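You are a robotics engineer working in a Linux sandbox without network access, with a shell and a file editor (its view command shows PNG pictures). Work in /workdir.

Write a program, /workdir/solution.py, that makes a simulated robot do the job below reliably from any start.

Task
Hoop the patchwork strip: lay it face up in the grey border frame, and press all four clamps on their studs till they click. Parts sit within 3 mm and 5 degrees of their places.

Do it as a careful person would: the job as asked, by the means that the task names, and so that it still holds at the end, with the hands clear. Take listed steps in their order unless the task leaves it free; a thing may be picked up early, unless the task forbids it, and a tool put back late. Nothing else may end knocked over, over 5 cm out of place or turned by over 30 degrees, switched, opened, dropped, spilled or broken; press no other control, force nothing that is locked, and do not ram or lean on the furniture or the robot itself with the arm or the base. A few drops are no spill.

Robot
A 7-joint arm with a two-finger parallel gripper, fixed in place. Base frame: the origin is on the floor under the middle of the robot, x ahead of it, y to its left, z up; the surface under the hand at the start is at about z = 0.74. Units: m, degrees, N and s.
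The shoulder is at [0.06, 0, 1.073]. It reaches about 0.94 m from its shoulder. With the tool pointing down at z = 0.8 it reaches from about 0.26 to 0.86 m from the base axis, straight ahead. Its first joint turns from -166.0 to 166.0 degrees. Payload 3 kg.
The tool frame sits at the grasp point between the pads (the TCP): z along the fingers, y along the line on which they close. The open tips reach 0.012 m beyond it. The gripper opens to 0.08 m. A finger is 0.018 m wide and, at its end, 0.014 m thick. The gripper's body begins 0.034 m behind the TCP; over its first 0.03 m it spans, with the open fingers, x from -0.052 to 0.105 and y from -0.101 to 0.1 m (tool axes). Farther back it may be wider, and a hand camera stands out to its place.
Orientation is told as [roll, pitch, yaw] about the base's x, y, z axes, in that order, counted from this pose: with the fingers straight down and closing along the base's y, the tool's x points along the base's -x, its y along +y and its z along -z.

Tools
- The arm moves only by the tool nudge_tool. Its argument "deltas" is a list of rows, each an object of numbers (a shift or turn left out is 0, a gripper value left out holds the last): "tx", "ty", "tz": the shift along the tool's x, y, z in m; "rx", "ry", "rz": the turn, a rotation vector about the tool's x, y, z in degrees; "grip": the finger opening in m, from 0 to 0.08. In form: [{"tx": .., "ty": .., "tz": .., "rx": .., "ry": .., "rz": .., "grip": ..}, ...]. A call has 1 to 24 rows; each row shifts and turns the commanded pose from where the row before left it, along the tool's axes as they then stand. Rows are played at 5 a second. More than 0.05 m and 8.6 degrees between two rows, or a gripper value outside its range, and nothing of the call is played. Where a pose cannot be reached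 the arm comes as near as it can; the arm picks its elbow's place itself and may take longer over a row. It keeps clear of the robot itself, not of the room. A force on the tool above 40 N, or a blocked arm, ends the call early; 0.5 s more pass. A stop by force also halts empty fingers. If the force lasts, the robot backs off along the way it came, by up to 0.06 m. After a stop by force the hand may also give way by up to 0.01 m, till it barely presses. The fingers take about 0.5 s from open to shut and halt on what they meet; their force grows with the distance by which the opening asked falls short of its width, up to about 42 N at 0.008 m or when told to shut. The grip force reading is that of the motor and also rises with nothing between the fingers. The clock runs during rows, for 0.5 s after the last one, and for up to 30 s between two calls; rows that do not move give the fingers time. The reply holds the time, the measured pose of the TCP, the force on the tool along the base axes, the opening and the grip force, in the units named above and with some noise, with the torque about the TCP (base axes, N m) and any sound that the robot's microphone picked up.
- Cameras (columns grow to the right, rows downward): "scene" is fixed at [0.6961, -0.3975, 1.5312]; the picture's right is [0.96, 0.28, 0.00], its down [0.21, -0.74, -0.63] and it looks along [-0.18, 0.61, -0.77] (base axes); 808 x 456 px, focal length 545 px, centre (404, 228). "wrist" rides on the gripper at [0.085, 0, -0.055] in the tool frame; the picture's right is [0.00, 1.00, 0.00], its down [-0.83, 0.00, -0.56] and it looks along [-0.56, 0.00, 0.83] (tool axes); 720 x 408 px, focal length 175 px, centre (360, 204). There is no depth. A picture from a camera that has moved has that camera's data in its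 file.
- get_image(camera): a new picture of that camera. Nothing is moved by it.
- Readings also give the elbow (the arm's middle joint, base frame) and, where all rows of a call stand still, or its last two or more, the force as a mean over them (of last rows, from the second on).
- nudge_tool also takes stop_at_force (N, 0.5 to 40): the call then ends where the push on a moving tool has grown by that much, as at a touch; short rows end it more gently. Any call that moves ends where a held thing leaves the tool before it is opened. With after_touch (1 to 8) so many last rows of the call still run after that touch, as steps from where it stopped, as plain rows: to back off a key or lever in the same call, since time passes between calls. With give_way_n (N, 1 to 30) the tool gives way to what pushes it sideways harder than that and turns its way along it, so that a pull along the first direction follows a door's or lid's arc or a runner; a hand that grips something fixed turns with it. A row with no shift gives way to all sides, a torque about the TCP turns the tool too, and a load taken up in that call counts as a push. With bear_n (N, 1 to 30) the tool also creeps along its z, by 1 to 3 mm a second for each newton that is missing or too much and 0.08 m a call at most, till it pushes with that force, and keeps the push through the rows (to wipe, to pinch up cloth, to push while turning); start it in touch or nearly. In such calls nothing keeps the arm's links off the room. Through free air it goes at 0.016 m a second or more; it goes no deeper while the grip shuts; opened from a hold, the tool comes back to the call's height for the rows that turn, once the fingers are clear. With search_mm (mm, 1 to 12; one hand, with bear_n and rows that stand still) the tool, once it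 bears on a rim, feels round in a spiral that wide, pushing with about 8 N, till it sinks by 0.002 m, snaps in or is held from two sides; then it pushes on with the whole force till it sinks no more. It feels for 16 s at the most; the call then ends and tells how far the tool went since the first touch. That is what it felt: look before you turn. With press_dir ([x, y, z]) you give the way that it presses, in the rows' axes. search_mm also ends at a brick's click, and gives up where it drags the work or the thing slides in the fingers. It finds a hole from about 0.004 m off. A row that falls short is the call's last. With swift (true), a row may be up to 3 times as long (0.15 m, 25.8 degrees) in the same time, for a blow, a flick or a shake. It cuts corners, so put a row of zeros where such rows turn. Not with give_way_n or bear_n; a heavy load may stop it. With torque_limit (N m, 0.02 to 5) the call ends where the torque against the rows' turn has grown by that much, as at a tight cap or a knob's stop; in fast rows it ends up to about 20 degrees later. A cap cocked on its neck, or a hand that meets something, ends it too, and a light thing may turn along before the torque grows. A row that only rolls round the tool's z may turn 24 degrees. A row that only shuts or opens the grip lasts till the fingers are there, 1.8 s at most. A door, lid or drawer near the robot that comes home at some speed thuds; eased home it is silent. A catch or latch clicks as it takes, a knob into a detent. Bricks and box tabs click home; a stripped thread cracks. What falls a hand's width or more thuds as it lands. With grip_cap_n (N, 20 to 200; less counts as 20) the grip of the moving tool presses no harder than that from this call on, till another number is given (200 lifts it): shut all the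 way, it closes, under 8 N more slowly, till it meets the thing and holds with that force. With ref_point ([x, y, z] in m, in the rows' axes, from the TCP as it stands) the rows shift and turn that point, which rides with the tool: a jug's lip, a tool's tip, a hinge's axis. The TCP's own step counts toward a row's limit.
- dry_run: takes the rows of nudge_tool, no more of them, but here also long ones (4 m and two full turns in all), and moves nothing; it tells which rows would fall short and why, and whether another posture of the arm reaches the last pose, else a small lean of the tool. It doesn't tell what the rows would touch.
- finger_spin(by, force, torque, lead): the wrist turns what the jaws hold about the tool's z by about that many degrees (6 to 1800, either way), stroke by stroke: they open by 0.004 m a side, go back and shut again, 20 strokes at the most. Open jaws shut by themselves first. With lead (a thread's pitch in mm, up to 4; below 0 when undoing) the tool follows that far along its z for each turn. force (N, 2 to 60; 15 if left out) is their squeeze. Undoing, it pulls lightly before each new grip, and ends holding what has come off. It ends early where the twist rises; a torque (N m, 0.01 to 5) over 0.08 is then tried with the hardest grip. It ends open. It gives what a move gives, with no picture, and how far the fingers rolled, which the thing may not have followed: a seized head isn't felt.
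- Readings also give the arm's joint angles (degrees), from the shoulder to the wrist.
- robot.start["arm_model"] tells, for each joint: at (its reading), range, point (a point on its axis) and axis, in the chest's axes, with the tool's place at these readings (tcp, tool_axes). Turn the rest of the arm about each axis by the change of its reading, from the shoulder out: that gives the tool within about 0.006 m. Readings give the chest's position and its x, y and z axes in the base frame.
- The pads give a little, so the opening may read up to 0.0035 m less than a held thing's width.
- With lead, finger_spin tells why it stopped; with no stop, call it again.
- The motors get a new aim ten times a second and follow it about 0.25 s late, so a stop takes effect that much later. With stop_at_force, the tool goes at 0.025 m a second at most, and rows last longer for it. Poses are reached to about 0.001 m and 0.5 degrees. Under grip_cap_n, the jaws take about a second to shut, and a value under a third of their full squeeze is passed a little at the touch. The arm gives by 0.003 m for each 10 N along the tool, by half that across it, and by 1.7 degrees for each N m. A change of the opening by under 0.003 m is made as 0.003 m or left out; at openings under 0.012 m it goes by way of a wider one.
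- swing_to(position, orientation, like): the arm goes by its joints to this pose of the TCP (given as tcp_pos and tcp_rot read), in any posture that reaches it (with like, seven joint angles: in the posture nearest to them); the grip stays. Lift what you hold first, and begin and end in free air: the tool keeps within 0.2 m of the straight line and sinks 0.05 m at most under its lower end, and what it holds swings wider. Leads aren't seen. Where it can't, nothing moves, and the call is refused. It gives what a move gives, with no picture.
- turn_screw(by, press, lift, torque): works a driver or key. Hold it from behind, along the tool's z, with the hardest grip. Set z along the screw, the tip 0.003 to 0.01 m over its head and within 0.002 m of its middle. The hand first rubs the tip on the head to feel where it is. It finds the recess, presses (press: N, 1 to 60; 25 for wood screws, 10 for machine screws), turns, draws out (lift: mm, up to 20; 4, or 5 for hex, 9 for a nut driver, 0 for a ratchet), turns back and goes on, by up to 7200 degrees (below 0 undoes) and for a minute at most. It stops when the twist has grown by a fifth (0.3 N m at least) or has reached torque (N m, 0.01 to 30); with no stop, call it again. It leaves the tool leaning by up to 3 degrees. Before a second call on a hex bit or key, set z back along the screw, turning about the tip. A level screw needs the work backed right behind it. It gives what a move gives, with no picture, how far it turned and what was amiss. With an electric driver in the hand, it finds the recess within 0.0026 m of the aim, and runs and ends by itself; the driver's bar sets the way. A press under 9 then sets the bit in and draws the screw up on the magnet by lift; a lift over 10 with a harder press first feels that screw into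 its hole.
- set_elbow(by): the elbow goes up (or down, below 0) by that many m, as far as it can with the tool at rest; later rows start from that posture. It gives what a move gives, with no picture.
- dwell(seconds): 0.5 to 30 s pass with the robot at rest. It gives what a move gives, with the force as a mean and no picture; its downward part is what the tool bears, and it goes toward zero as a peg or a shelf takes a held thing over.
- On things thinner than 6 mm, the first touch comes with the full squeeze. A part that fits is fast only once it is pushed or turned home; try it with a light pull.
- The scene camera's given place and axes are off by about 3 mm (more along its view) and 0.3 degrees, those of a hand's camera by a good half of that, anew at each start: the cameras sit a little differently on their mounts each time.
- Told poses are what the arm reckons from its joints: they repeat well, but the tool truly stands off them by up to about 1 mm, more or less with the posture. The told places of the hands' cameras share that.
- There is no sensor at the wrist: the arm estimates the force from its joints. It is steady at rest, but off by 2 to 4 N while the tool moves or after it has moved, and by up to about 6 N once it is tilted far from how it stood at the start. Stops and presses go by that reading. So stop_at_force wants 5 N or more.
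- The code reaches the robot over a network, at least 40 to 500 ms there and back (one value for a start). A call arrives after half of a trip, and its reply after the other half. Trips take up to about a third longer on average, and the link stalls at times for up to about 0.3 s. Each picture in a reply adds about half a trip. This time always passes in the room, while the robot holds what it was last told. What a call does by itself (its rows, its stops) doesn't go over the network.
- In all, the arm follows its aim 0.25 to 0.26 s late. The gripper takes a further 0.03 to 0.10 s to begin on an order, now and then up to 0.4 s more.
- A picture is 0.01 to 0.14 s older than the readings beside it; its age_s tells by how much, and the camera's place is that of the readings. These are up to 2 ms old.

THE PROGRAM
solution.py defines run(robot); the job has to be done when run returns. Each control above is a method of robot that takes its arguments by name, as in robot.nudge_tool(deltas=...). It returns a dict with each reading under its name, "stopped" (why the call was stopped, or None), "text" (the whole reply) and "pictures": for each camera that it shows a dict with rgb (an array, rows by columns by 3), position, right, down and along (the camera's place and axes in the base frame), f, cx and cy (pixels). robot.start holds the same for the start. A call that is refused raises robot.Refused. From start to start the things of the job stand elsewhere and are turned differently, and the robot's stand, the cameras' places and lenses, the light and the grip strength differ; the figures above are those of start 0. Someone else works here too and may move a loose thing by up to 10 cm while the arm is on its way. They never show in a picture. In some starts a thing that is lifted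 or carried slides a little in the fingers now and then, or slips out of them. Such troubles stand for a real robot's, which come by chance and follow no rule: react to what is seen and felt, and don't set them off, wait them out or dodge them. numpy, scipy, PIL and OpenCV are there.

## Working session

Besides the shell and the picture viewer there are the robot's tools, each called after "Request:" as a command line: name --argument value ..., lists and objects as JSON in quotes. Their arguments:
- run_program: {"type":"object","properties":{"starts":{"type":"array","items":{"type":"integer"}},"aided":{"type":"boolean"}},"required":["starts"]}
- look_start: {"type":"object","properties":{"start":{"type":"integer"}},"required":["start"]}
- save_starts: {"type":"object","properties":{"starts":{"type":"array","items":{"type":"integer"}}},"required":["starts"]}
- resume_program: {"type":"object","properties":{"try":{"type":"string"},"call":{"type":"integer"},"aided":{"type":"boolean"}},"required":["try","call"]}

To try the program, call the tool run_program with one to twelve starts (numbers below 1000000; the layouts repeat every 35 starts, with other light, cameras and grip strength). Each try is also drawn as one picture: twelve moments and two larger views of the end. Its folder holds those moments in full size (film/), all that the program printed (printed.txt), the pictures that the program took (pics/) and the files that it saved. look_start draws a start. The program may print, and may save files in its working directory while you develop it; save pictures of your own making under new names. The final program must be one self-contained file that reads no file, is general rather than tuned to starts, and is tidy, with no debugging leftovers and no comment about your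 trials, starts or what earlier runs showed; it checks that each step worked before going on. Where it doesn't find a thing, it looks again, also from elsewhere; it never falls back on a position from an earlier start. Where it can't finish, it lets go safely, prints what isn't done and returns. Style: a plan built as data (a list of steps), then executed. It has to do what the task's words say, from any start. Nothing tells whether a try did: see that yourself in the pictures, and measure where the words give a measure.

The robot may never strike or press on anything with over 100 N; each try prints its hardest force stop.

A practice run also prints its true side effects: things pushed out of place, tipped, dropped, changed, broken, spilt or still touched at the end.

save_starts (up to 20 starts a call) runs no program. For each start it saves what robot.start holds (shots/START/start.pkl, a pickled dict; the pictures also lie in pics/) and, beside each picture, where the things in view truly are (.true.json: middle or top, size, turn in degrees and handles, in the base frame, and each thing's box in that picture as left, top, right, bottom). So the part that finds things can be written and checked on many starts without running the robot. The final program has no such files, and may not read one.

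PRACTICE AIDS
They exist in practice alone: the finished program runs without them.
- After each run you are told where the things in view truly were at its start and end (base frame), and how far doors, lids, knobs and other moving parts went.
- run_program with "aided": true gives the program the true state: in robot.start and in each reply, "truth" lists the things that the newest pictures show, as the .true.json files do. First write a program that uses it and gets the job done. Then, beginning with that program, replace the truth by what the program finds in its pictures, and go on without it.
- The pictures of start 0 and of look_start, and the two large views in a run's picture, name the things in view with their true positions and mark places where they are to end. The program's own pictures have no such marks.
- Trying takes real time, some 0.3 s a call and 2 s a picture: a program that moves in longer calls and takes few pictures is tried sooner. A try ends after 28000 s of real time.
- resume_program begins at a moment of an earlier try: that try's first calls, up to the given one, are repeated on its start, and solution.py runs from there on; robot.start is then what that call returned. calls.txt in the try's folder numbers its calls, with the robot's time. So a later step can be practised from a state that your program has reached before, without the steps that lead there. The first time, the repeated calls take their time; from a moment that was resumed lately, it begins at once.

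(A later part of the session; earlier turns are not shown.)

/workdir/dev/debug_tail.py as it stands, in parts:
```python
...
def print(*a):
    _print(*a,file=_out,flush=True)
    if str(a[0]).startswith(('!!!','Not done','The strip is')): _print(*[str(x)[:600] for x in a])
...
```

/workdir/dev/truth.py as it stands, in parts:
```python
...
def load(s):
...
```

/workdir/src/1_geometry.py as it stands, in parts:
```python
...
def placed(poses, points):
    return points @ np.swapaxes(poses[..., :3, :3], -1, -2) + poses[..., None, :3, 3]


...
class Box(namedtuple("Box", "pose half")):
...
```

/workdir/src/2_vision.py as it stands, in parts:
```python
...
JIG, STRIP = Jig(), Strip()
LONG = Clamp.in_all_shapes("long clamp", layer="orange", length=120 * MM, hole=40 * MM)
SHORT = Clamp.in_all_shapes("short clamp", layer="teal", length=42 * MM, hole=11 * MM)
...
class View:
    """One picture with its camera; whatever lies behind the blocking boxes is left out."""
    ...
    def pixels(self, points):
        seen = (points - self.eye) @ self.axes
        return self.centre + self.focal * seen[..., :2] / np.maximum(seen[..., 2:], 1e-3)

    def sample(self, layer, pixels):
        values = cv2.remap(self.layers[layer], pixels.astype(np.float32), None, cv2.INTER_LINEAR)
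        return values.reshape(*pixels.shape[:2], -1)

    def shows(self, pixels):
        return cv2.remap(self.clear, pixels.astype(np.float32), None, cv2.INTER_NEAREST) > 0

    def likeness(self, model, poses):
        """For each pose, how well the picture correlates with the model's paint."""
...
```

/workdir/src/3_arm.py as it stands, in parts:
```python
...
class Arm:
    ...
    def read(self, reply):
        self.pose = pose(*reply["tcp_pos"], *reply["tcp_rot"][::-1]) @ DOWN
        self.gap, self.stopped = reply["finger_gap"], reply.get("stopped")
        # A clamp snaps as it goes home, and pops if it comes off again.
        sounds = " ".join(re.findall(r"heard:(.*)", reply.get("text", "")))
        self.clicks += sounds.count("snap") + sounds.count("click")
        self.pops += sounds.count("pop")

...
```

```bash
cd /workdir; cat src/5_job.py
```

```text
# ---------------------------------------------------------------------------- the job

HOVER = 55 * MM                                   # the hand looks from that far over a grasp
CARRY_Z = FRAME_Z + 20 * MM                       # the underside of a carried part
NARROW = 4 * MM                                   # the opening for work with the fingertips
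IN_THE_FINGERS = np.array([5 * MM, 0.6 * MM, 2.5 * MM, 0.7, 4, 0.7])    # along the tool's axes
# How far a part may be from its seat, as shifts and turns, and still count as being there.
ON_THE_FRAME = np.array([30 * MM, 35 * MM, 16 * MM, 35, 10, 15])
IN_THE_RECESS = np.array([1.5 * MM, 1.5 * MM, 0.9 * MM, 0.7, 0.7, 2])
ON_THE_STUDS = np.array([2.5 * MM, 2.5 * MM, 3 * MM, 5, 4, 4])
PUSHES = (33, CREEP), (39, SLOW)                  # force and pace; a faster push ends harder
Held = namedtuple("Held", "model hold width")


def flips(part):
    return np.array([part, part @ pose(yaw=180)])


def squared(hold):
    """A hold after the pads have centred the part and squared it to themselves."""
    inside = np.linalg.inv(hold)
    across = inside[:3, np.abs(inside[1, :3]).argmax()]
    turn = np.degrees(np.cross(across * np.sign(across[1]), (0, 1, 0)))
    inside[:3, :3], inside[1, 3] = twists(np.r_[0, 0, 0, turn])[0, :3, :3] @ inside[:3, :3], 0
    return np.linalg.inv(inside)


class Job:
    def __init__(self, robot):
        self.robot, self.arm = robot, Arm(robot)
        self.home = self.arm.pose
        self.jig = self.frame = self.held = None
        self.wrist_error, self.scene_error = np.zeros(3), np.zeros(3)
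        self.loose = []
        self.done = {}    # the steps by name, each with the kind of part that it fitted and its seat, if any

    # ---- what stands where

    @property
    def fitted(self):
        return [Part(kind, self.frame @ seat) for kind, seat in filter(None, self.done.values())]

    @property
    def fitted_clamps(self):
        return [part for part in self.fitted if part.kind is not STRIP]

    def obstacles(self, but=None):
        return ([box.moved(self.jig) for box in [BENCH, BOARD, FRAME, *STOPS, *STUDS, *RESTS, *KEEP_OUT]]
                + [part.box for part in self.fitted + self.loose if not (but and but.is_same(part))])

    def ground(self):
        return Ground([box.moved(self.jig) for box in [BOARD, *STOPS, FRAME, RECESS, *STUDS, *RESTS]]
                      + [part.box for part in self.fitted])

    def on_bench(self, points):
        points = placed(np.linalg.inv(self.jig), points)
        return BENCH.covers(points) & ~np.any([box.covers(points) for box in KEEP_OUT], axis=0)

    def missing(self, kind):
        return kind.count - sum(part.kind is kind for part in self.fitted)

    def note(self, sightings, guesses=()):
        """Keep the newest places of the loose parts; guesses only fill the gaps."""
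        kept = []
        for part in [*sightings, *self.loose, *guesses]:
            known = sum(other.kind is part.kind for other in kept)
            if known < self.missing(part.kind) and not any(other.is_same(part) for other in kept):
                kept.append(part)
        self.loose = kept

    def forget(self, part):
        self.loose = [other for other in self.loose if not part.is_same(other)]

    def lies_near(self, part, seat, within):
        steps = np.array([step_between(self.frame @ seat, turned) for turned in flips(part.pose)])
        return part.model is part.kind and (np.abs(steps) < within).all(1).any()

    # ---- looking

    def view(self, camera="wrist", picture=None):
        picture = picture or self.arm.picture(camera)
        hand = [box.moved(self.arm.pose) for box in [*fingers(self.arm.gap), PALM]]
        error = self.scene_error if camera == "scene" else self.arm.pose[:3, :3] @ self.wrist_error
        return View(picture, error, hand + [part.box for part in self.fitted_clamps])

    def over(self, spot, height):
        """The upright tool over a spot, lined up with it and turned least from how it stands."""
        return self.handiest(flips(shifted(spot, UP * height)) @ DOWN)

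    def handiest(self, tools):
        return tools[np.argmin(self.arm.turning(tools) + 1000 * ~self.arm.reaches(tools))]

    def views_from(self, tools):
        for tool in tools:
            if self.arm.reaches(tool) and (self.jig is None or self.room([tool], self.obstacles()) > 5 * MM):
                self.travel(tool)
                yield self.view()

    def survey(self):
        """Pictures of the bench from here, and then from more and more other places."""
        yield self.view("scene")
        yield self.view()
        if self.jig is None:
            lookouts = [pose(yaw=turn) @ self.home for turn in (-30, 30, 0)]
        else:
            lookouts = [self.jig @ pose(x, y, 0.15, yaw=90) @ DOWN
                        for x, y in ((0, -0.12), (-0.2, -0.1), (-0.15, 0.08), (0.12, 0.04), (0.2, -0.12))]
        for view in self.views_from(lookouts):
            yield view
            yield self.view("scene")

    def glances(self):
        """Pictures of what lies under the hand: from here, then from either side, against glare and cover."""
        yield self.view()
        upright = level(self.arm.pose @ DOWN)
        nearer = shifted(upright, 0.08 * (self.arm.shoulder - upright[:3, 3]))
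        yield from self.views_from(nearer @ pose(yaw=turn) @ DOWN for turn in (75, -75))

    def take_stock(self, view):
        """Note the loose parts in a picture; gives those that it shows beyond doubt."""
        sure, guesses = [], []
        for kind in filter(self.missing, (STRIP, LONG, SHORT)):
            height = (self.jig @ STRIP_REST)[2, 3] if kind is STRIP else TABLE_Z + kind.box.half[2]
            found = view.search(kind, height, self.on_bench)
            sure += [Part(kind, at) for at, score in found if score > kind.threshold + 0.1]
            guesses += [Part(kind, at) for at, score in found if score > kind.threshold]
        self.note(sure, guesses)
        return sure

    def recall(self, kind):
        """The nearest loose part of a kind, where it was last seen."""
        if all(part.kind is not kind for part in self.loose):
            for view in self.survey():
                if any(part.kind is kind for part in self.take_stock(view)):
                    break
        parts = [part for part in self.loose if part.kind is kind]
        if not parts:
            raise Trouble(f"no {kind.name} is to be seen")
        return min(parts, key=lambda part: apart(part.pose, self.frame))

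    def measure(self, expected):
        """The part that should lie about there, with its exact place from the hand camera."""
        def around(radius, points):
            return self.on_bench(points) & (np.linalg.norm(points[:, :2] - expected.pose[:2, 3], axis=1) < radius)

        self.forget(expected)
        ground = self.ground()
        for view in self.glances():
            self.take_stock(view)
            for radius in expected.kind.box.half[0] + np.array([0.02, 0.14]):
                part = view.locate(expected, functools.partial(around, radius), ground)
                if part:
                    self.note([part])
                    return part
        raise Trouble(f"the {expected.kind.name} is not where it was")

    def measure_frame(self, view):
        fit = view.fit(JIG, self.jig, IN_ITS_STOPS)
        if fit.support > 0.45:
            self.frame = level(fit.pose)

    def measure_held(self, view):
        """See how the part sits in the fingers now."""
        model, hold, _ = self.held
        spread = (np.abs(hold[:3, :3]) @ IN_THE_FINGERS.reshape(2, 3).T).T.ravel()
        expected = self.arm.pose @ np.linalg.inv(squared(hold))
        fit = view.fit(model, expected, spread)
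        if fit.support < 0.85:
            fit = strongest([fit, view.fit(model, expected, 3 * spread)])
        if fit.support < 0.55:
            raise Trouble(f"the {model.name} is not in the fingers as it should be")
        self.held = self.held._replace(hold=np.linalg.inv(fit.pose) @ self.arm.pose)
        view.block(model.box.moved(fit.pose))

    def inspect(self, kind, seat):
        """Look at a part that should be on its seat; gives it where it is."""
        expected = Part(kind, self.frame @ seat)
        self.travel(self.over(expected.pose, 0.065))
        view = self.view()
        fit = view.fit(kind, expected.pose, LYING_ANY_WAY)
        if fit.support < 0.55:
            return self.measure(expected)
        part = Part(kind, fit.pose)
        if kind is not STRIP:
            view.block(part.box)
        self.measure_frame(view)
        self.note([part])
        return part

    # ---- moving about

    def room(self, tools, obstacles):
        """The least distance that the hand and what it holds keep from the obstacles."""
        points = hand_points(round(self.arm.gap, 3))
        if self.held:
            points = np.r_[points, placed(np.linalg.inv(self.held.hold), self.held.model.box.edge_points(8 * MM))]
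        return clearance(placed(np.array(tools), points), obstacles)

    def travel(self, target):
        """Go by the first way that is free: straight, raised, or turning upright over the frame."""
        if self.jig is None:
            return self.arm.move(target)
        ends, obstacles = [self.arm.aim, target], self.obstacles()
        raised = [at_height(end, max(ends[0][2, 3], ends[1][2, 3]) + 15 * MM) for end in ends]
        middle = (*self.jig[:2, 3], max(raised[0][2, 3], FRAME_Z + 0.12))
        central = [pose(*middle, yaw_of(end @ DOWN)) @ DOWN for end in ends]
        enough = min(6 * MM, self.room(ends, obstacles)) - MM

        def freedom(way):
            poses = np.array(self.arm.path(way, 15 * MM))
            return (self.arm.posture(poses).bend.min() > 0, self.arm.reaches(poses, PASSING_LIMITS).all(),
                    min(enough, self.room(poses, obstacles)))

        self.arm.move(*max([[target], [*raised, target], [raised[0], *central, raised[1], target]], key=freedom))

    def carrying(self, tool):
        """The tool's pose, raised or lowered till the held part just clears the jig."""
        box = self.held.model.box.moved(tool @ np.linalg.inv(self.held.hold))
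        return shifted(tool, UP * (CARRY_Z - box.bottom()))

    # ---- working with the fingertips

    def fingertip_pose(self, part):
        """A pose with both fingertips on a part's top: upright on its middle, or leaning to reach it."""
        tools = [self.over(level(part.touch_spot), FINGERTIP)]
        for lean, along, turn in grid((0, 15, 30, 38), (0, 0.7, -0.7), (0, 180)):
            spot = (part.touch_spot @ pose(along * part.model.box.half[0]))[:3, 3]
            outward = np.angle(complex(*(spot - self.arm.shoulder)[:2]), deg=True)
            tools.append(pose(*spot, outward) @ pose(z=9 * MM * np.sin(np.radians(lean)), pitch=-lean)
                         @ pose(z=FINGERTIP, yaw=turn) @ DOWN)
        obstacles = self.obstacles(but=part)
        for tool in tools:
            if self.arm.reaches(tool) and hand_room(tool, NARROW, obstacles) > 0:
                return tool
        self.forget(part)
        raise Trouble(f"the {part.model.name} is out of reach")

    def touch(self, part):
        tool = self.fingertip_pose(part)
        self.arm.grip(NARROW)
        self.travel(shifted(tool, 20 * MM * UP))
        if not self.arm.lower(tool[2, 3] - 8 * MM, 5, gently=15 * MM):
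            raise Trouble(f"the fingertips missed the {part.model.name}")

    def press(self, part, push):
        self.touch(part)
        self.arm.press(*push)
        self.arm.rise(25 * MM)

    def draw_in(self, strip):
        """Draw the strip lengthwise by its top, a little past its place: it lags, and the recess stops it."""
        off = step_between(self.frame, strip.pose)[0]
        self.touch(strip)
        self.arm.slide(-self.frame[:3, 0] * (off + 3 * MM * np.sign(off)))

    def push_in(self, strip):
        """Push in the long edge of the strip that stands out, with the fingers between the studs."""
        side = max(flips(self.frame), key=lambda turned: step_between(turned, strip.pose)[1]) @ pose(yaw=90)
        edge = placed(np.linalg.inv(side), strip.box.corners())[:, 0].max()
        self.arm.grip(0.038)
        self.travel(self.over(side @ pose(edge + 13 * MM), FINGERTIP + 25 * MM))
        if not self.arm.lower(FRAME_Z + FINGERTIP + MM, 6):
            way = side[:3, 0] * (strip.model.box.half[1] - edge - 5 * MM)
            self.arm.follow(self.arm.path([shifted(self.arm.aim, way)], 2 * CREEP), stop_at_force=8)
            self.arm.move(shifted(self.arm.aim, side[:3, 0] * 3 * MM))
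        self.arm.rise(25 * MM)

    def drag(self, part):
        """Draw a part by its top to where it lies flat, has more room and is nearer; gives it there."""
        self.touch(part)
        self.forget(part)
        floor = part.box.bottom()
        obstacles = [box for box in self.obstacles() if box.top() > floor + 3 * MM]
        flat = at_height(level(part.pose), floor + part.model.box.half[2])
        surface = part.model.box.edge_points(5 * MM, faces=1)

        def gain(way):
            rooms = [clearance(placed(part.pose, surface) + share * way + 2 * MM * UP, obstacles)
                     for share in (0, 0.1, 0.3, 0.6, 1)]
            tools = np.array([shifted(self.arm.aim, share * way + 3 * MM * UP) for share in (0.5, 1)])
            free = min(rooms) > min(rooms[0], 3 * MM) - MM and self.room(tools, obstacles) > 0
            there = Part(part.model, shifted(flat, way))
            return (min(clearance(placed(there.pose, surface), obstacles), 0.025)
                    + min(finger_room(there, obstacles), 0.01)
                    - max(self.arm.posture(there.pose @ DOWN).stretch, 0.68) + (free and self.arm.reaches(tools).all()))

        ways = [pose(yaw=turn)[:3, 0] * length for length, turn in grid((0.03, 0.05, 0.07), range(0, 360, 15))]
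        way = max(ways, key=gain)
        self.arm.slide(way)
        moved = Part(part.model, shifted(flat, way))
        self.note([moved])
        return moved

    # ---- taking and putting down

    def hover(self, part, grasp):
        tool = shifted(part.pose @ grasp.hold if grasp else self.fingertip_pose(part), UP * HOVER)
        self.travel(tool)
        if grasp and abs(self.arm.gap - grasp.opening) > MM:
            self.arm.grip(grasp.opening)
        return tool

    def approach(self, part, may_stay=lambda part: False):
        """Hover over a loose part till the fingers can take it; gives it, and a grasp unless it may stay."""
        seen_from = None
        for _ in range(12):
            grasp, room = best_grasp(self.arm, part, self.obstacles())
            hover = self.hover(part, grasp)
            if seen_from is None or np.linalg.norm((seen_from - hover)[:3, 3]) > 0.03:
                part, seen_from = self.measure(part), hover
                if may_stay(part):
                    return part, None
            elif room < LEAST_ROOM:
< truncated lines 316-356 >
...     tool = at @ self.held.hold
        self.travel(self.carrying(tool))
        self.arm.lower(tool[2, 3] - 3 * MM, 6)
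        self.release()

    def free_spot(self, holds):
        """The handiest place where the held part is easy to take again, and the hand has room at all the holds."""
        model, obstacles = self.held.model, self.obstacles()[1:]
        if model is STRIP:
            places, demands = flips(self.jig @ STRIP_REST), [(LIMITS, -np.inf)]
        else:
            places = self.jig @ twists(grid(np.linspace(-0.28, 0.24, 14), np.linspace(-0.24, 0.16, 11),
                                            [TABLE_Z - FRAME_Z + model.box.half[2]], [0], [0], range(0, 360, 5)))
            places = places[self.arm.reaches(places[:, None] @ flips(np.eye(4)) @ DOWN, EASY_LIMITS).any(1)]
            demands = [(EASY_LIMITS, 0.042), (LIMITS, 0.042), (LIMITS, 0.025)]
        outline = model.box.edge_points(0.01)
        for limits, berth in demands:
            spots = places[self.arm.reaches(places[:, None] @ holds, limits).all(1)]
            effort = apart(spots, self.arm.pose) + apart(spots, self.frame) + self.arm.turning(spots @ holds[0]) * MM
            for spot in spots[np.argsort(effort)]:
                if (all(box.distance(placed(spot, outline)).min() > berth for box in obstacles)
                        and (model is STRIP or hand_room(spot @ holds, 0.034, obstacles) > 5 * MM)):
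                    return spot
        raise Trouble(f"there is no free spot for the {model.name}")

    def set_aside(self, *later_holds):
        """Put the held part down on a free spot; gives it there."""
        part = Part(self.held.model, self.free_spot(np.array([self.held.hold, *later_holds])))
        self.put_down(part.pose)
        self.note([part])
        return part

    def quarter_turn(self):
        """Stand the clamp that is held by its end upright, and take it again from its next side."""
        model = self.held.model
        flat, on_side, _ = model.shapes
        other = on_side if model is flat else flat
        standing = pose(z=model.box.half[0] - model.box.half[2], pitch=-90)
        turned, grasp = standing @ pose(roll=90), end_grasp(other)
        spot = self.free_spot(np.array([standing @ self.held.hold, turned @ grasp.hold]))
        self.travel(self.carrying(spot @ standing @ self.held.hold))
        self.measure_held(self.view())
        self.put_down(spot @ standing)
        self.take(Part(other, spot @ turned), grasp)

    def turn_over(self):
        """Put the held clamp down flat: the other way up, if it lay flat before."""
        model = self.held.model
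        flat, on_side, on_end = model.shapes
        lying, quarters = {flat: (flat, 2), on_side: (on_side, 1), on_end: (flat, 0)}[model]
        grasp = end_grasp(lying)
        part = self.set_aside(Part(model, pose()).as_shape(lying).pose @ grasp.hold)
        self.take(part.as_shape(lying), grasp)
        for _ in range(quarters):
            self.quarter_turn()
        self.set_aside()

    def seating_pose(self, seat):
        return self.handiest(flips(self.frame @ seat) @ self.held.hold)

    def held_well(self, seat):
        """Whether the part can go to its seat, and be pressed there, as it is held."""
        model, hold, _ = self.held
        tips = placed(hold, FINGERTIP * UP[None])[0]
        return (self.arm.reaches(self.seating_pose(seat)) and tilt_of(hold) < 13 and abs(hold[2, 1]) < 0.035
                and np.linalg.norm(tips[:2]) < model.handling.off_centre
                and tips[2] > model.handling.tip_heights[0] - model.box.half[2] - 2 * MM)

    def bring(self, kind, seat, within):
        """Hold a part exactly over its seat, taking it anew if it sits badly; gives one that lies there already."""
        for _ in range(4):
            part, grasp = self.approach(self.recall(kind), lambda found: self.lies_near(found, seat, within))
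            if grasp is None:
                return part
            self.pick(part, grasp)
            if part.model is not kind:
                self.turn_over()
            elif self.held_well(seat) and self.line_up(seat):
                return None
            else:
                self.set_aside()
        raise Trouble(f"the {kind.name} won't sit well in the fingers")

    def line_up(self, seat):
        """Look at the held part and the frame together, and correct; tell whether it is still held well."""
        self.travel(self.carrying(self.seating_pose(seat)))
        view = self.view()
        self.measure_held(view)
        self.measure_frame(view)
        if not self.held_well(seat):
            return False
        self.arm.move(shifted(self.seating_pose(seat), UP * (self.held.model.handling.descent + 4 * MM)), pace=SLOW)
        return True

    def set_on_studs(self, seat):
        for again in (True, True, False):
            home, self.arm.clicks = self.seating_pose(seat)[2, 3], 0
            # A firm first push lets the studs' chamfers draw the clamp in.
            self.arm.lower(home - 12 * MM, 16, gently=30 * MM)
            if self.arm.pose[2, 3] > home + STUD_HEIGHT / 2:
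                self.arm.feel_for_fit()
            if self.arm.pose[2, 3] < home + STUD_HEIGHT / 2:
                return
            self.arm.rise(10 * MM)
            if not (again and self.line_up(seat)):
                raise Trouble(f"the {self.held.model.name} did not find its studs")

    def press_held(self):
        """Push the held clamp till it clicks, and let go.  One that withstands the hardest push is lifted off."""
        for push in PUSHES:
            if not (self.arm.clicks or self.arm.pops):
                self.arm.press(*push)
        # Fingers that have slid down to the frame no longer push the clamp.
        slid = min(box.moved(self.arm.pose).bottom() for box in fingers(self.arm.gap)) < FRAME_Z + 1.2 * MM
        if self.arm.clicks or self.arm.pops or slid:
            self.release()
        else:
            self.lift()

    def press_lying(self, kind, seat):
        """See that a clamp is on its studs, and press it if it hasn't clicked.  If it won't, it is lifted off."""
        for push in (*PUSHES, None):
            part = self.inspect(kind, seat)
            if not self.lies_near(part, seat, ON_THE_STUDS):
                self.done.pop(CLEARED, None)
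                raise Trouble(f"the {kind.name} is not on its studs")
            if self.arm.clicks:
                self.forget(part)
                return
            if self.arm.pops:
                raise Trouble("a clamp has popped off")
            if push:
                self.press(part, push)
        self.pick(*self.approach(part))

    def holding(self):
        return self.held is not None and abs(self.arm.gap - self.held.width) < 2 * MM

    def recover(self):
        """Get the hand empty and up, without dropping anything."""
        if self.arm.stuck:
            self.arm.unfold()
        if self.holding():
            with contextlib.suppress(Trouble):
                self.arm.rise(max(0, self.carrying(self.arm.aim)[2, 3] - self.arm.aim[2, 3]))
                return self.set_aside()
        if self.held:
            if self.holding():
                self.arm.lower(self.arm.aim[2, 3] - 0.06, 6, gently=0.03)
            part = Part(self.held.model, self.arm.pose @ np.linalg.inv(self.held.hold)).uprightest()
            self.note([part.resting(part.model)])
            self.release()
        elif "limit" in (self.arm.stopped or ""):
            # What the hand has met may be a clamp that stands on its end.
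            self.arm.rise(0.05)
            self.note([part.resting(part.model.shapes[-1]) for part in self.loose
                       if apart(part.pose, self.arm.pose) < 0.12])
        elif self.arm.pose[2, 3] < FRAME_Z + 0.05:
            self.arm.rise(0.04)

    # ---- the steps

    def find_jig(self):
        """Find the jig, then see it from two sides, which also shows how far the cameras are off."""
        def in_reach(points):
            return np.abs(np.linalg.norm(points[:, :2], axis=1) - 0.67) < 0.38

        self.jig = None
        first = [self.view(camera, picture) for camera, picture in sorted(self.robot.start["pictures"].items())]
        for view in itertools.chain(first, self.survey()):
            strips = view.search(STRIP, FRAME_Z + STRIP_REST[2, 3], in_reach)[:1]
            hints = [turned @ np.linalg.inv(STRIP_REST) for strip, _ in strips for turned in flips(strip)]
            found = view.search(JIG, FRAME_Z, in_reach, hints, seeds=8000)
            if found and found[0][1] > JIG.threshold:
                break
        else:
            raise Trouble("the frame is not to be seen")
        rough = self.jig = self.frame = found[0][0]
        self.take_stock(view)
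        equations, places, headings = [], [], []
        for turn in (90, 0):
            self.travel(self.over(self.jig @ pose(yaw=turn), 0.08))
            close = self.view()
            start = close.climb(close.likeness, JIG, [self.jig] * 4, (0.01, 0.01, 0, 0, 0, 2))[0][0]
            fit = close.fit(JIG, start, (3 * MM, 3 * MM, 3 * MM, 0.3, 0.3, 1.5))
            if fit.support < 0.5:
                raise Trouble("the frame is not where it seemed to be")
            self.jig = pose(*fit.pose[:2, 3], FRAME_Z, yaw_of(fit.pose))
            equations.append(np.c_[np.eye(3, 2), -self.arm.pose[:3, :3]])
            places.append(fit.pose[:3, 3] - FRAME_Z * UP)
            headings.append(np.exp(1j * np.radians(yaw_of(fit.pose))))
        solution = np.linalg.lstsq(np.vstack(equations), np.concatenate(places), rcond=None)[0]
        self.jig = self.frame = pose(*solution[:2], FRAME_Z, np.angle(sum(headings), deg=True))
        self.wrist_error = solution[2:]
        correction = self.jig[:3, 3] - rough[:3, 3]
        self.loose = [Part(model, shifted(at, correction)) for model, at in self.loose]
        if view is first[0]:
            self.scene_error = correction

    def clear_frame(self):
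        """Set aside any loose clamps that lie on the frame, and the strip if it has come to lie on one."""
        on_frame = functools.partial(FRAME.moved(self.frame).covers, margin=20 * MM)
        for kind in (LONG, STRIP, SHORT):
            for _ in range(self.missing(kind)):
                self.travel(self.over(self.frame @ pose(yaw=90), 0.08))
                part = self.view().locate(Part(kind, self.frame), on_frame, self.ground())
                if not part or (kind is STRIP and part.box.top() < FRAME_Z + STUD_HEIGHT + 5 * MM):
                    break
                self.pick(*self.approach(part))
                self.arm.rise(30 * MM)
                self.set_aside()

    def lay(self, kind, seat):
        """Lay the strip in the frame's recess, and work it in if it lies on the rim or the studs."""
        part = self.bring(kind, seat, ON_THE_FRAME)
        if self.held:
            self.arm.lower(self.seating_pose(seat)[2, 3] - MM, 5)
            self.release()
            part = self.inspect(kind, seat)
        for stroke in (*[self.draw_in, self.push_in] * 3, None):
            if self.lies_near(part, seat, IN_THE_RECESS):
                self.forget(part)
                return kind, seat
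            if not (stroke and self.lies_near(part, seat, ON_THE_FRAME)):
                self.done.pop(CLEARED, None)
                raise Trouble("the strip is not down in the frame")
            stroke(part)
            part = self.inspect(kind, seat)

    def clamp(self, kind, seat):
        """Set a clamp on its studs and press it till it clicks."""
        self.bring(kind, seat, ON_THE_STUDS)
        if self.held:
            self.set_on_studs(seat)
            self.press_held()
        if not self.held:
            self.press_lying(kind, seat)
        if self.held:
            # Both faces of a clamp look alike, but only one of them takes the studs.
            self.turn_over()
            raise Trouble(f"the {kind.name} did not click")
        self.arm.clicks = 0
        return kind, seat

    def review(self):
        """Look over the fitted parts, and take back the steps whose parts have left their seats."""
        fittings = {name: fitting for name, fitting in self.done.items() if fitting}
        for name, (kind, seat) in fittings.items():
            del self.done[name]
            part = self.inspect(kind, seat)
            # Clamps only count with the strip under them.
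            if self.lies_near(part, seat, ON_THE_STUDS) and (kind is STRIP or not self.missing(STRIP)):
                self.forget(part)
                self.done[name] = kind, seat
        left = fittings.keys() - self.done.keys()
        self.press_again(self.arm.pops - len(left))
        if left:
            self.done.pop(CLEARED, None)
            raise Trouble("to be done again: " + "; ".join(sorted(left)))

    def press_again(self, popped):
        """Press the clamps in turn till as many have clicked as were heard to pop."""
        self.arm.clicks = self.arm.pops = 0
        for push, part in itertools.product(PUSHES, self.fitted_clamps):
            if self.arm.clicks < popped:
                self.press(part, push)
        self.arm.clicks = 0

    def withdraw(self):
        self.arm.rise(0.1)


Step = namedtuple("Step", "name action arguments needs", defaults=((), ()))
FOUND, CLEARED, LAID = "find the frame", "see that the frame is clear", "lay the strip in the frame"
PLAN = [
    Step(FOUND, Job.find_jig),
    Step(CLEARED, Job.clear_frame, (), [FOUND]),
    Step(LAID, Job.lay, (STRIP, pose(z=-1.5 * MM)), [FOUND]),
    Step("press on the far long clamp", Job.clamp, (LONG, pose(0, 34.5 * MM, 7 * MM)), [LAID]),
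    Step("press on the near long clamp", Job.clamp, (LONG, pose(0, -34.5 * MM, 7 * MM)), [LAID]),
    Step("press on the left short clamp", Job.clamp, (SHORT, pose(-87 * MM, 0, 7 * MM, yaw=90)), [LAID]),
    Step("press on the right short clamp", Job.clamp, (SHORT, pose(87 * MM, 0, 7 * MM, yaw=90)), [LAID]),
    Step("see that everything is still in place", Job.review, (), [LAID]),
    Step("take the hand away", Job.withdraw),
]
ATTEMPTS = 10


def next_step(done, attempts):
    """The first step that is still to be done, and can be."""
    for step in PLAN:
        if step.name not in done and attempts[step.name] < ATTEMPTS and all(name in done for name in step.needs):
            return step
    return None


def carry_out(job, step):
    try:
        job.recover()
        if job.arm.pops:
            job.review()
        job.done[step.name] = step.action(job, *step.arguments)
    except (Trouble, job.robot.Refused) as trouble:
        print(f"{step.name}: {trouble}")


def run(robot):
    job, attempts = Job(robot), Counter()
    while step := next_step(job.done, attempts):
        attempts[step.name] += 1
        carry_out(job, step)
    undone = [step.name for step in PLAN if step.name not in job.done]
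    print("Not done: " + "; ".join(undone) if undone else "The strip is hooped.")
```

```bash
cd /workdir; sed -n 305,362p src/5_job.py; cat dev/ov.py dev/lib.py dev/debug_tail.py dev/build.sh; ls runs | tail -30; nproc
```

```text
    def approach(self, part, may_stay=lambda part: False):
        """Hover over a loose part till the fingers can take it; gives it, and a grasp unless it may stay."""
        seen_from = None
        for _ in range(12):
            grasp, room = best_grasp(self.arm, part, self.obstacles())
            hover = self.hover(part, grasp)
            if seen_from is None or np.linalg.norm((seen_from - hover)[:3, 3]) > 0.03:
                part, seen_from = self.measure(part), hover
                if may_stay(part):
                    return part, None
            elif room < LEAST_ROOM:
                part, seen_from = self.drag(part), None
            else:
                return part, grasp
        raise Trouble(f"the fingers can't get at the {part.model.name}")

    def pick(self, part, grasp):
        model, height = part.model, (part.pose @ grasp.hold)[2, 3]
        self.arm.lower(height, 8, gently=15 * MM)
        if self.arm.pose[2, 3] > height + 3 * MM:
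            raise Trouble(f"the fingers met something on the way to the {model.name}")
        self.arm.grip(model.handling.opening, model.handling.force)
        if abs(self.arm.gap - grasp.width + MM) > 2.5 * MM:
            self.arm.grip(grasp.opening)
            raise Trouble(f"the fingers did not close on the {model.name}")
        self.held = Held(model, squared(np.linalg.inv(part.pose) @ self.arm.pose), grasp.width)
        self.forget(part)
        self.lift()

    def lift(self):
        self.arm.rise(max(10 * MM, self.carrying(self.arm.aim)[2, 3] - self.arm.aim[2, 3]))
        self.measure_held(self.view())

    def take(self, part, grasp):
        """Take a part that has just been put down, in a given way."""
        expected = part.uprightest()
        self.note([expected])
        self.hover(part, grasp)
        fit = self.view().fit(*expected, AS_PUT_DOWN)
        if fit.support < 0.55:
            raise Trouble(f"the {expected.model.name} did not stay as it was put")
        part = Part(expected.model, fit.pose).as_shape(part.model)
        self.hover(part, grasp)
        self.pick(part, grasp)

    def release(self):
        self.arm.grip(self.held.width + 8 * MM)
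        self.held = None
        self.arm.rise(45 * MM)

    def put_down(self, at):
        tool = at @ self.held.hold
        self.travel(self.carrying(tool))
        self.arm.lower(tool[2, 3] - 3 * MM, 6)
        self.release()

    def free_spot(self, holds):
        """The handiest place where the held part is easy to take again, and the hand has room at all the holds."""
exec(open('/workdir/dev/lib.py').read())
MODELS={'frame':JIG,'strip':STRIP,**{m.name:m for m in LONG.shapes+SHORT.shapes}}
def getview(run,n):
    e=pickle.load(open('/workdir/runs/'+run.replace('.','_start')+'/views.pkl','rb'))[n]
    return e,View(e['pic'],e['correction'],[Box(*b) for b in e['blockers']])
if __name__=='__main__':
    ims=[]
    for a in sys.argv[1:]:
        q=a.split(':'); e,v=getview(q[0],int(q[1]))
        if len(q)>2 and q[2]=='all':
            ims.append(overlay(e['pic'],v,[(MODELS[f[0]],f[3]) for f in e['fits']],2,crop=False))
        else:
            f=e['fits'][int(q[2]) if len(q)>2 else 0]; ims.append(overlay(e['pic'],v,[(MODELS[f[0]],f[3])],8))
    montage(ims,*((2,800) if 'all' in sys.argv[1] else (4,420)))
import sys,time,pickle,glob; sys.path.insert(0,'/workdir/dev')
for f in sorted(glob.glob('/workdir/src/[0-9]_*.py')): exec(compile(open(f).read(),f,'exec'))
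np.set_printoptions(precision=3,suppress=True,linewidth=200)
def tool(l): return pose(*l['tcp_pos'],*l['tcp_rot'][::-1])@np.diag([-1.,1,-1,1])
def desc(T): return f'({T[0,3]*1e3:.1f},{T[1,3]*1e3:.1f},{T[2,3]*1e3:.1f}) yaw {yaw_of(T):.2f} tilt {tilt_of(T):.2f}'
def overlay(pic,v,items,k=3,crop=None):
    im=cv2.resize(pic['rgb'][...,::-1].copy(),None,fx=k,fy=k,interpolation=cv2.INTER_CUBIC)
    m=cv2.resize(v.clear,None,fx=k,fy=k,interpolation=cv2.INTER_NEAREST)==0
    im[m]=im[m]*0.6+np.array([60,0,60])*0.4
    allp=[]
    for model,T in items:
        pts,n,f,h=v.edge_pixels(model,T,2)
        px=v.pixels(placed(T,pts)); allp.append(px)
        for p,q,hh in zip(px,f,h):
            cv2.circle(im,tuple(np.round((p+.5)*k-.5).astype(int)),1,(0,255,0) if np.linalg.norm(p-q)<.8 and hh>.05 else (0,0,255),-1)
    if crop is None and allp and len(np.vstack(allp)):
        a=np.vstack(allp); lo=np.maximum(a.min(0)-15,0)*k; hi=(a.max(0)+15)*k
        im=im[int(lo[1]):int(hi[1]),int(lo[0]):int(hi[0])]
    return im
def montage(ims,cols=2,w=800,path='/workdir/dev/a.png'):
    ims=[cv2.resize(i,None,fx=min(w/i.shape[1],0.7*w/i.shape[0]),fy=min(w/i.shape[1],0.7*w/i.shape[0]),interpolation=cv2.INTER_AREA) for i in ims]
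    rows=[]
    for i in range(0,len(ims),cols):
        h=max(a.shape[0] for a in ims[i:i+cols]); r=np.zeros((h,w*cols,3),np.uint8)
        for j,a in enumerate(ims[i:i+cols]): r[:a.shape[0],j*w:j*w+a.shape[1]]=a
        rows.append(r)
    cv2.imwrite(path,np.vstack(rows))


# ======== DEV ONLY ========
import pickle as _pk, time as _tm, traceback as _tb, sys as _sys
import builtins
_out=None; _print=builtins.print
def print(*a):
    _print(*a,file=_out,flush=True)
    if str(a[0]).startswith(('!!!','Not done','The strip is')): _print(*[str(x)[:600] for x in a])
_T={'t':0,'n':-1,'robot':None,'log':[]}
def _d(T): return f'({T[0,3]*1e3:.1f},{T[1,3]*1e3:.1f},{T[2,3]*1e3:.1f}) y{yaw_of(T):.1f} t{tilt_of(T):.1f}'
def _caller():
    f=_sys._getframe(2); n=[]
    while f and f.f_code.co_name not in('carry_out','run'):
        if not f.f_code.co_name.startswith(('_','<')): n.append(f.f_code.co_name)
        f=f.f_back
    return '/'.join(n[::-1][-4:])
_play=Arm.play
def _p(self,rows,**o):
    r=self.robot.nudge_tool(deltas=rows,**o); self.read(r); _T['t']=r['time_s']
    h=' '.join(re.findall('heard:(.*)',r['text'])); _T['c']+=h.count('snap'); _T['q']+=h.count('pop')
    ex=' | '.join(l for l in r['text'].split('\n') if l.startswith(('heard','stopped','the tool went')))
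    ex=re.sub(r'stopped in row (\d+): the force on the tool changed.*',r'TOUCH\1',ex)
    e=step_between(self.aim,self.pose); ev=np.round((self.pose-self.aim)[:3,3]*1e3,1).tolist()
    print(f"{r['time_s']:.1f} {_caller()} n{len(rows)} {[v for k,v in o.items() if k!='press_dir'] or ''} {r['tcp_pos']} {r['tcp_rot']} e{ev}/{np.linalg.norm(e[3:]):.1f} F{r['ft_force']} g{r['finger_gap']}/{r['finger_force']} J{[round(x) for x in r['joint angles']]}~{-self.posture(self.pose).roll:.0f} {ex[:170]}")
    if self.stopped: self.aim=self.pose
Arm.play=_p
_vi=View.__init__
def _v(self,picture,correction=0.0,blockers=()):
    _vi(self,picture,correction,blockers); _T['n']+=1; self.n=_T['n']
    _T['log'].append(dict(pic=picture,correction=correction,blockers=[tuple(b) for b in blockers],fits=[],who=_caller(),t=_T['t']))
View.__init__=_v
_fit=View.fit
def _f(self,model,prior,spread):
    r=_fit(self,model,prior,spread); nm=getattr(model,'name','frame')
    print(f'   pic{self.n} {_caller()} {nm} {_d(r.pose)} sup {r.support:.2f} moved {np.round(step_between(prior,r.pose)*[1e3,1e3,1e3,1,1,1],1).tolist()}')
    _T['log'][self.n]['fits'].append((nm,prior,spread,r.pose,r.support)); return r
View.fit=_f
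_se=View.search
def _s(self,model,*a,**k):
    r=_se(self,model,*a,**k); print(f'   pic{self.n} search {getattr(model,"name","frame")}',' '.join(f'{s:.2f}{_d(p)}' for p,s in r[:3] if s>.45)); return r
View.search=_s
_bg=best_grasp
def best_grasp(arm,part,obstacles):
    g,room=_bg(arm,part,obstacles); model,part=part
    if g is not None:
        e=Rotation.from_matrix((g.hold@DOWN)[:3,:3]).as_euler('xyz',degrees=True); tip=placed(g.hold,np.array([[0,0,.012]]))[0]*1e3
        print(f'   grasp c{g.cost:.1f} room{room*1e3:.1f} off{tip[0]+tip[1]:.0f} z{tip[2]+model.box.half[2]*1e3:.1f} lean{e[1]:.0f} sl{e[0]:.0f} w{g.width*1e3:.0f}/{g.opening*1e3:.0f} stretch {arm.posture(part@g.hold)[0]:.3f}')
    return g,room
_co=carry_out
def carry_out(job,step):
    print('=====',step.name); r=_co(job,step)
    if step.action is Job.find_jig: print('   errors',np.round(job.wrist_error*1e3,1),np.round(job.scene_error*1e3,1))
    return r
_ins=Job.inspect
def _i(self,model,seat):
    r=_ins(self,model,seat); q=min((step_between(self.frame@seat,t) for t in flips(r.pose)),key=lambda s:abs(s[5])); print('   INSPECT',r.model.name,np.round(q*[1e3,1e3,1e3,1,1,1],2).tolist()); return r
_me=Job.measure
def _m(self,e):
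    r=_me(self,e); print('   MEASURED',r.model.name,_d(np.linalg.inv(self.jig)@r.pose)); return r
Job.measure=_m
Job.inspect=_i
_ph=Job.withdraw
def _w(self):
    _ph(self); print('!!! clicks',_T.get('c',0),'pops',_T.get('q',0),'searches',_T.get('s',0),'smooth',_T.get('m',0),'aside',_T.get('a',0),'drag',_T.get('d',0),'tip-press',_T.get('p',0),'turned',_T.get('o',0))
PLAN[-1]=PLAN[-1]._replace(action=_w)
def _count(c,n,k):
    f=getattr(c,n)
    def _g(*a,**kw):
        _T[k]=_T.get(k,0)+1; return f(*a,**kw)
    setattr(c,n,_g)
for _a in ((Arm,'feel_for_fit','s'),(Job,'draw_in','m'),(Job,'push_in','m'),(Job,'set_aside','a'),(Job,'drag','d'),(Job,'press','p'),(Job,'turn_over','o')): _count(*_a)
_Tr=Trouble.__init__
def _t(self,*a): _Tr(self,*a); print('!!!!!',_T['t'],*a)
Trouble.__init__=_t
_run=run
def run(robot):
    global _out
    _out=open('log.txt','w'); _T.update(n=-1,log=[],c=0,q=0,s=0,m=0,a=0,d=0,p=0,o=0)
    try: _run(robot)
    except Exception: print('!!!!! CRASH',_tb.format_exc())
    finally: _pk.dump(_T['log'],open('views.pkl','wb'))
#!/bin/bash
cd /workdir; cat src/[0-9]_*.py > solution.py
[ "$1" = final ] || cat dev/debug_tail.py >> solution.py
[ "$1" = fault ] && sed "s/@MODE@/$2/" dev/fault_tail.py >> solution.py
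python -c "import solution" && wc -l solution.py; rm -rf __pycache__
030_start78
030_start79
030_start80
030_start81
030_start88
031_start76
032_start76
033_start76
034_start76
035_start76
036_start76
037_start89
037_start90
037_start91
037_start92
037_start93
037_start94
037_start95
037_start96
037_start97
037_start98
038_start37
038_start46
038_start48
038_start94
039_start100
039_start46
039_start48
039_start94
039_start99
2
```

```bash
cd /workdir; cat > dev/t12.py <<'E'
exec(open('/workdir/dev/lib.py').read())
MODELS={'frame':JIG,'strip':STRIP,**{m.name:m for m in LONG.shapes+SHORT.shapes}}
rows=[]
for d in sorted(glob.glob('/workdir/runs/0[23]*')):
    try: L=pickle.load(open(d+'/views.pkl','rb'))
    except Exception: continue
    for n,e in enumerate(L):
        fs=[f for f in e['fits'] if 'clamp' in f[0] and f[0] in MODELS and f[4]>0.6]
        if not fs or not ('glances' in e['who'] or 'clear_frame' in e['who']): continue
        v=View(e['pic'],e['correction'],[Box(*b) for b in e['blockers']])
        best=None
        for f in fs:
            m=MODELS[f[0]]; s=min(f[4],v.likeness(m,f[3][None])[0]+.15)
            if s>0.6 and (best is None or s>best[0]): best=(s,m,f[3])
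        if best is None: continue
        s,m,T=best
        px=v.pixels(placed(T[None],m.key_spots)); sh=v.shows(px)[0]; val=v.sample(m.key,px)[0,:,0][sh]
        if not len(val): continue
        rows.append((d[-12:],n,m.name,s,np.median(val),np.percentile(val,80),e['who']))
pickle.dump(rows,open('/workdir/dev/t12.pkl','wb'))
for k in ('long','short'):
    r=sorted([r for r in rows if r[2].startswith(k)],key=lambda r:r[5])
    print(k,len(r))
    for x in r[:28]: print('  ',x[0],x[1],x[2],'%.2f med %.2f p80 %.2f'%x[3:6],x[6][-40:])
E
time python dev/t12.py
```

```text
long 411
   /037_start92 4 long clamp 0.65 med 0.18 p80 0.22 clear_frame/view
   /037_start93 4 long clamp 0.64 med 0.23 p80 0.28 clear_frame/view
   /025_start11 41 long clamp on its side 0.77 med 0.26 p80 0.29 approach/measure/glances/view
   /038_start94 4 long clamp 0.71 med 0.27 p80 0.29 clear_frame/view
   /037_start90 4 long clamp 0.63 med 0.21 p80 0.30 clear_frame/view
   /020_start40 16 long clamp on its side 0.68 med 0.20 p80 0.31 approach/measure/glances/view
   /037_start94 4 long clamp 0.66 med 0.27 p80 0.32 clear_frame/view
   039_start100 24 long clamp 0.75 med 0.30 p80 0.32 clear_frame/view
   /035_start76 27 long clamp on its side 0.61 med 0.27 p80 0.32 clear_frame/view
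   039_start100 28 long clamp 0.76 med 0.29 p80 0.33 clear_frame/view
   039_start100 20 long clamp on its side 0.75 med 0.30 p80 0.33 clear_frame/view
   /038_start37 4 long clamp on its side 0.64 med 0.30 p80 0.33 clear_frame/view
   039_start100 36 long clamp 0.74 med 0.30 p80 0.33 clear_frame/view
   039_start100 32 long clamp 0.74 med 0.30 p80 0.34 clear_frame/view
   039_start100 4 long clamp 0.74 med 0.31 p80 0.34 clear_frame/view
   039_start100 9 long clamp 0.74 med 0.30 p80 0.35 clear_frame/view
   /039_start48 4 long clamp 0.65 med 0.28 p80 0.35 clear_frame/view
   039_start100 13 long clamp 0.75 med 0.29 p80 0.35 clear_frame/view
   039_start100 21 long clamp on its side 0.64 med 0.31 p80 0.36 approach/measure/glances/view
   039_start100 12 long clamp 0.76 med 0.34 p80 0.37 measure/glances/views_from/view
   039_start100 10 long clamp on its side 0.63 med 0.33 p80 0.37 approach/measure/glances/view
   039_start100 16 long clamp on its side 0.78 med 0.34 p80 0.38 measure/glances/views_from/view
   039_start100 33 long clamp on its side 0.62 med 0.33 p80 0.38 approach/measure/glances/view
   039_start100 27 long clamp on its side 0.78 med 0.35 p80 0.38 measure/glances/views_from/view
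   039_start100 29 long clamp on its side 0.61 med 0.35 p80 0.38 approach/measure/glances/view
   /025_start40 34 long clamp on its side 0.80 med 0.31 p80 0.38 approach/measure/glances/view
   039_start100 35 long clamp on its side 0.81 med 0.36 p80 0.38 measure/glances/views_from/view
   039_start100 31 long clamp on its side 0.77 med 0.34 p80 0.39 measure/glances/views_from/view
short 288
   /020_start41 38 short clamp 0.87 med 0.53 p80 0.99 approach/measure/glances/view
   /020_start36 67 short clamp 1.00 med 1.00 p80 1.00 approach/measure/glances/view
   /020_start36 69 short clamp 0.99 med 1.00 p80 1.00 approach/measure/glances/view
   /020_start36 73 short clamp 1.00 med 1.00 p80 1.00 approach/measure/glances/view
   /020_start37 25 short clamp 0.97 med 1.00 p80 1.00 approach/measure/glances/view
   /020_start37 30 short clamp 0.90 med 1.00 p80 1.00 approach/measure/glances/view
   /020_start37 35 short clamp 1.00 med 1.00 p80 1.00 approach/measure/glances/view
   /020_start37 37 short clamp 0.96 med 1.00 p80 1.00 approach/measure/glances/view
   /020_start38 26 short clamp 0.86 med 1.00 p80 1.00 approach/measure/glances/view
   /020_start38 30 short clamp 1.00 med 1.00 p80 1.00 approach/measure/glances/view
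   /020_start38 32 short clamp 0.96 med 1.00 p80 1.00 approach/measure/glances/view
   /020_start38 33 short clamp 0.95 med 1.00 p80 1.00 approach/measure/glances/view
   /020_start38 41 short clamp 0.97 med 1.00 p80 1.00 approach/measure/glances/view
   /020_start38 46 short clamp 1.00 med 1.00 p80 1.00 approach/measure/glances/view
   /020_start38 51 short clamp 0.99 med 1.00 p80 1.00 approach/measure/glances/view
   /020_start38 56 short clamp 0.99 med 1.00 p80 1.00 approach/measure/glances/view
   /020_start40 61 short clamp 1.00 med 1.00 p80 1.00 approach/measure/glances/view
   /020_start40 65 short clamp 1.00 med 1.00 p80 1.00 approach/measure/glances/view
   /020_start40 67 short clamp 0.98 med 1.00 p80 1.00 approach/measure/glances/view
   /020_start41 30 short clamp 1.00 med 1.00 p80 1.00 approach/measure/glances/view
   /020_start41 32 short clamp 0.99 med 1.00 p80 1.00 approach/measure/glances/view
   /020_start41 34 short clamp 1.00 med 1.00 p80 1.00 approach/measure/glances/view
   /020_start41 40 short clamp 0.99 med 1.00 p80 1.00 approach/measure/glances/view
   /020_start41 41 short clamp 0.94 med 1.00 p80 1.00 approach/measure/glances/view
   /020_start41 48 short clamp 0.93 med 1.00 p80 1.00 approach/measure/glances/view
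   /020_start41 53 short clamp 0.93 med 1.00 p80 1.00 approach/measure/glances/view
   /020_start41 58 short clamp 0.98 med 1.00 p80 1.00 approach/measure/glances/view
   /020_start41 63 short clamp 0.95 med 1.00 p80 1.00 approach/measure/glances/view
real	0m44.647s
user	0m39.474s
sys	0m1.913s
```

```bash
cd /workdir; python - <<'E'
import pickle
rows=pickle.load(open('dev/t12.pkl','rb'))
r=sorted([r for r in rows if r[2].startswith('long')],key=lambda r:r[5])
for x in r[28:85]: print('  ',x[0],x[1],x[2],'%.2f med %.2f p80 %.2f'%x[3:6],x[6][-40:])
import numpy as np
print(np.percentile([x[5] for x in r[85:]],[0,5,25,50]))
E
```

```text
   039_start100 37 long clamp on its side 0.61 med 0.35 p80 0.39 approach/measure/glances/view
   /020_start40 17 long clamp on its side 0.69 med 0.32 p80 0.39 measure/glances/views_from/view
   039_start100 25 long clamp on its side 0.61 med 0.36 p80 0.40 approach/measure/glances/view
   039_start100 14 long clamp on its side 0.65 med 0.35 p80 0.41 approach/measure/glances/view
   039_start100 23 long clamp on its side 0.77 med 0.38 p80 0.41 measure/glances/views_from/view
   /025_start40 18 long clamp on its side 0.80 med 0.46 p80 0.49 measure/glances/views_from/view
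   /022_start38 30 long clamp on its side 0.66 med 0.46 p80 0.52 approach/measure/glances/view
   /038_start94 5 long clamp 0.62 med 0.43 p80 0.54 approach/measure/glances/view
   /029_start53 42 long clamp on its side 0.69 med 0.49 p80 0.54 approach/measure/glances/view
   /022_start38 33 long clamp 0.74 med 0.47 p80 0.58 approach/measure/glances/view
   /022_start38 34 long clamp 0.72 med 0.54 p80 0.61 approach/measure/glances/view
   /022_start38 39 long clamp 0.72 med 0.61 p80 0.67 approach/measure/glances/view
   /022_start38 45 long clamp 0.79 med 0.59 p80 0.68 approach/measure/glances/view
   /022_start38 36 long clamp 0.83 med 0.65 p80 0.68 approach/measure/glances/view
   /022_start38 35 long clamp 0.81 med 0.61 p80 0.68 approach/measure/glances/view
   /022_start38 40 long clamp 0.74 med 0.56 p80 0.70 approach/measure/glances/view
   /025_start40 33 long clamp on its side 0.80 med 0.68 p80 0.70 measure/glances/views_from/view
   /022_start38 28 long clamp on its side 0.82 med 0.56 p80 0.70 measure/glances/views_from/view
   /022_start40 49 long clamp on its side 0.90 med 0.70 p80 0.71 measure/glances/views_from/view
   /022_start38 42 long clamp 0.73 med 0.61 p80 0.72 approach/measure/glances/view
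   /037_start91 11 long clamp 0.92 med 0.67 p80 0.72 approach/measure/glances/view
   /022_start38 26 long clamp on its side 0.70 med 0.59 p80 0.72 approach/measure/glances/view
   /022_start38 38 long clamp 0.78 med 0.65 p80 0.74 approach/measure/glances/view
   /022_start38 41 long clamp 0.72 med 0.62 p80 0.74 approach/measure/glances/view
   /022_start38 37 long clamp 0.78 med 0.63 p80 0.75 approach/measure/glances/view
   /022_start38 43 long clamp 0.81 med 0.68 p80 0.77 measure/glances/views_from/view
   /022_start38 32 long clamp 0.83 med 0.72 p80 0.79 approach/measure/glances/view
   /022_start38 44 long clamp 0.82 med 0.71 p80 0.80 approach/measure/glances/view
   /022_start38 27 long clamp on its side 0.75 med 0.70 p80 0.80 measure/glances/views_from/view
   /022_start38 46 long clamp 0.84 med 0.68 p80 0.81 approach/measure/glances/view
   /022_start40 55 long clamp 0.90 med 0.66 p80 0.82 approach/measure/glances/view
   /038_start94 6 long clamp 0.92 med 0.81 p80 0.83 measure/glances/views_from/view
   /025_start40 28 long clamp on its side 0.87 med 0.79 p80 0.84 approach/measure/glances/view
   /022_start40 50 long clamp 0.98 med 0.75 p80 0.84 approach/measure/glances/view
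   /037_start94 15 long clamp 0.91 med 0.65 p80 0.84 approach/measure/glances/view
   /022_start40 56 long clamp on its side 0.85 med 0.77 p80 0.84 approach/measure/glances/view
   /022_start38 31 long clamp 0.81 med 0.80 p80 0.87 measure/glances/views_from/view
   /022_start38 29 long clamp on its side 0.76 med 0.87 p80 0.91 approach/measure/glances/view
   /025_start40 35 long clamp 0.99 med 0.82 p80 0.94 measure/glances/views_from/view
   /039_start48 36 long clamp 1.00 med 0.78 p80 0.94 approach/measure/glances/view
   039_start100 17 long clamp 0.86 med 0.81 p80 0.95 approach/measure/glances/view
   /039_start48 24 long clamp 1.00 med 0.79 p80 0.96 approach/measure/glances/view
   /035_start76 7 long clamp 0.93 med 0.85 p80 0.97 clear_frame/view
   039_start100 15 long clamp 0.74 med 0.93 p80 0.99 measure/glances/views_from/view
   /025_start40 29 long clamp on its side 0.69 med 0.93 p80 0.99 approach/measure/glances/view
   /022_start40 48 long clamp 0.72 med 0.97 p80 0.99 approach/measure/glances/view
   /025_start40 32 long clamp on its side 0.74 med 0.95 p80 0.99 measure/glances/views_from/view
   /025_start40 17 long clamp on its side 0.71 med 0.95 p80 0.99 measure/glances/views_from/view
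   /039_start48 13 long clamp 0.98 med 0.80 p80 1.00 approach/measure/glances/view
   039_start100 34 long clamp 0.76 med 0.97 p80 1.00 measure/glances/views_from/view
   /038_start37 27 long clamp 1.00 med 0.88 p80 1.00 approach/measure/glances/view
   /039_start46 21 long clamp 0.97 med 0.93 p80 1.00 approach/measure/glances/view
   039_start100 30 long clamp 0.79 med 0.96 p80 1.00 measure/glances/views_from/view
   039_start100 6 long clamp 0.89 med 0.95 p80 1.00 measure/glances/views_from/view
   /022_start40 57 long clamp 0.98 med 0.86 p80 1.00 approach/measure/glances/view
   /039_start48 11 long clamp 1.00 med 0.83 p80 1.00 approach/measure/glances/view
   039_start100 26 long clamp 0.81 med 0.96 p80 1.00 measure/glances/views_from/view
[1. 1. 1. 1.]
```

```bash
cd /workdir; cat > dev/t13.py <<'E'
exec(open('/workdir/dev/lib.py').read())
seen={}
for d in sorted(glob.glob('/workdir/runs/0*'),reverse=True):
    s=int(d.split('start')[1])
    if s in seen: continue
    try: L=pickle.load(open(d+'/views.pkl','rb'))
    except Exception: continue
    out=[]
    for n,e in enumerate(L[:5]):
        fs=[f for f in e['fits'] if f[0]=='frame']
        if not fs or len(fs[0])<5: continue
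        try: v=View(e['pic'],e['correction'],[Box(*b) for b in e['blockers']])
        except Exception: continue
        T=fs[0][3]
        px=v.pixels(placed(T[None],JIG.key_spots)); sh=v.shows(px)[0]; val=v.sample('orange',px)[0,:,0][sh]
        out.append(np.percentile(val,80))
    if out: seen[s]=(max(out),d[-12:])
print(len(seen),[(k,round(float(v[0]),2)) for k,v in sorted(seen.items(),key=lambda kv:-kv[1][0])])
E
time python dev/t13.py; python dev/ov.py 022.38:33:all 022.38:36:all 022.38:30:all 025.40:18:all
```

```text
66 [(43, 0.39), (19, 0.38), (78, 0.38), (50, 0.37), (56, 0.37), (64, 0.37), (60, 0.37), (74, 0.36), (99, 0.36), (63, 0.36), (0, 0.36), (65, 0.36), (72, 0.36), (80, 0.35), (67, 0.35), (71, 0.35), (53, 0.35), (7, 0.35), (89, 0.35), (4, 0.35), (91, 0.35), (97, 0.35), (61, 0.35), (100, 0.34), (73, 0.34), (1, 0.34), (79, 0.34), (69, 0.34), (38, 0.34), (41, 0.34), (52, 0.34), (55, 0.34), (36, 0.34), (68, 0.34), (45, 0.34), (88, 0.34), (77, 0.34), (66, 0.33), (30, 0.33), (76, 0.33), (59, 0.33), (49, 0.33), (95, 0.33), (70, 0.33), (40, 0.33), (48, 0.33), (39, 0.33), (51, 0.33), (47, 0.33), (90, 0.33), (62, 0.32), (44, 0.32), (93, 0.32), (94, 0.32), (98, 0.32), (22, 0.32), (75, 0.31), (96, 0.31), (37, 0.31), (81, 0.31), (34, 0.3), (57, 0.3), (92, 0.3), (46, 0.3), (58, 0.29), (11, 0.28)]
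real	0m9.559s
user	0m7.424s
sys	0m0.888s
```

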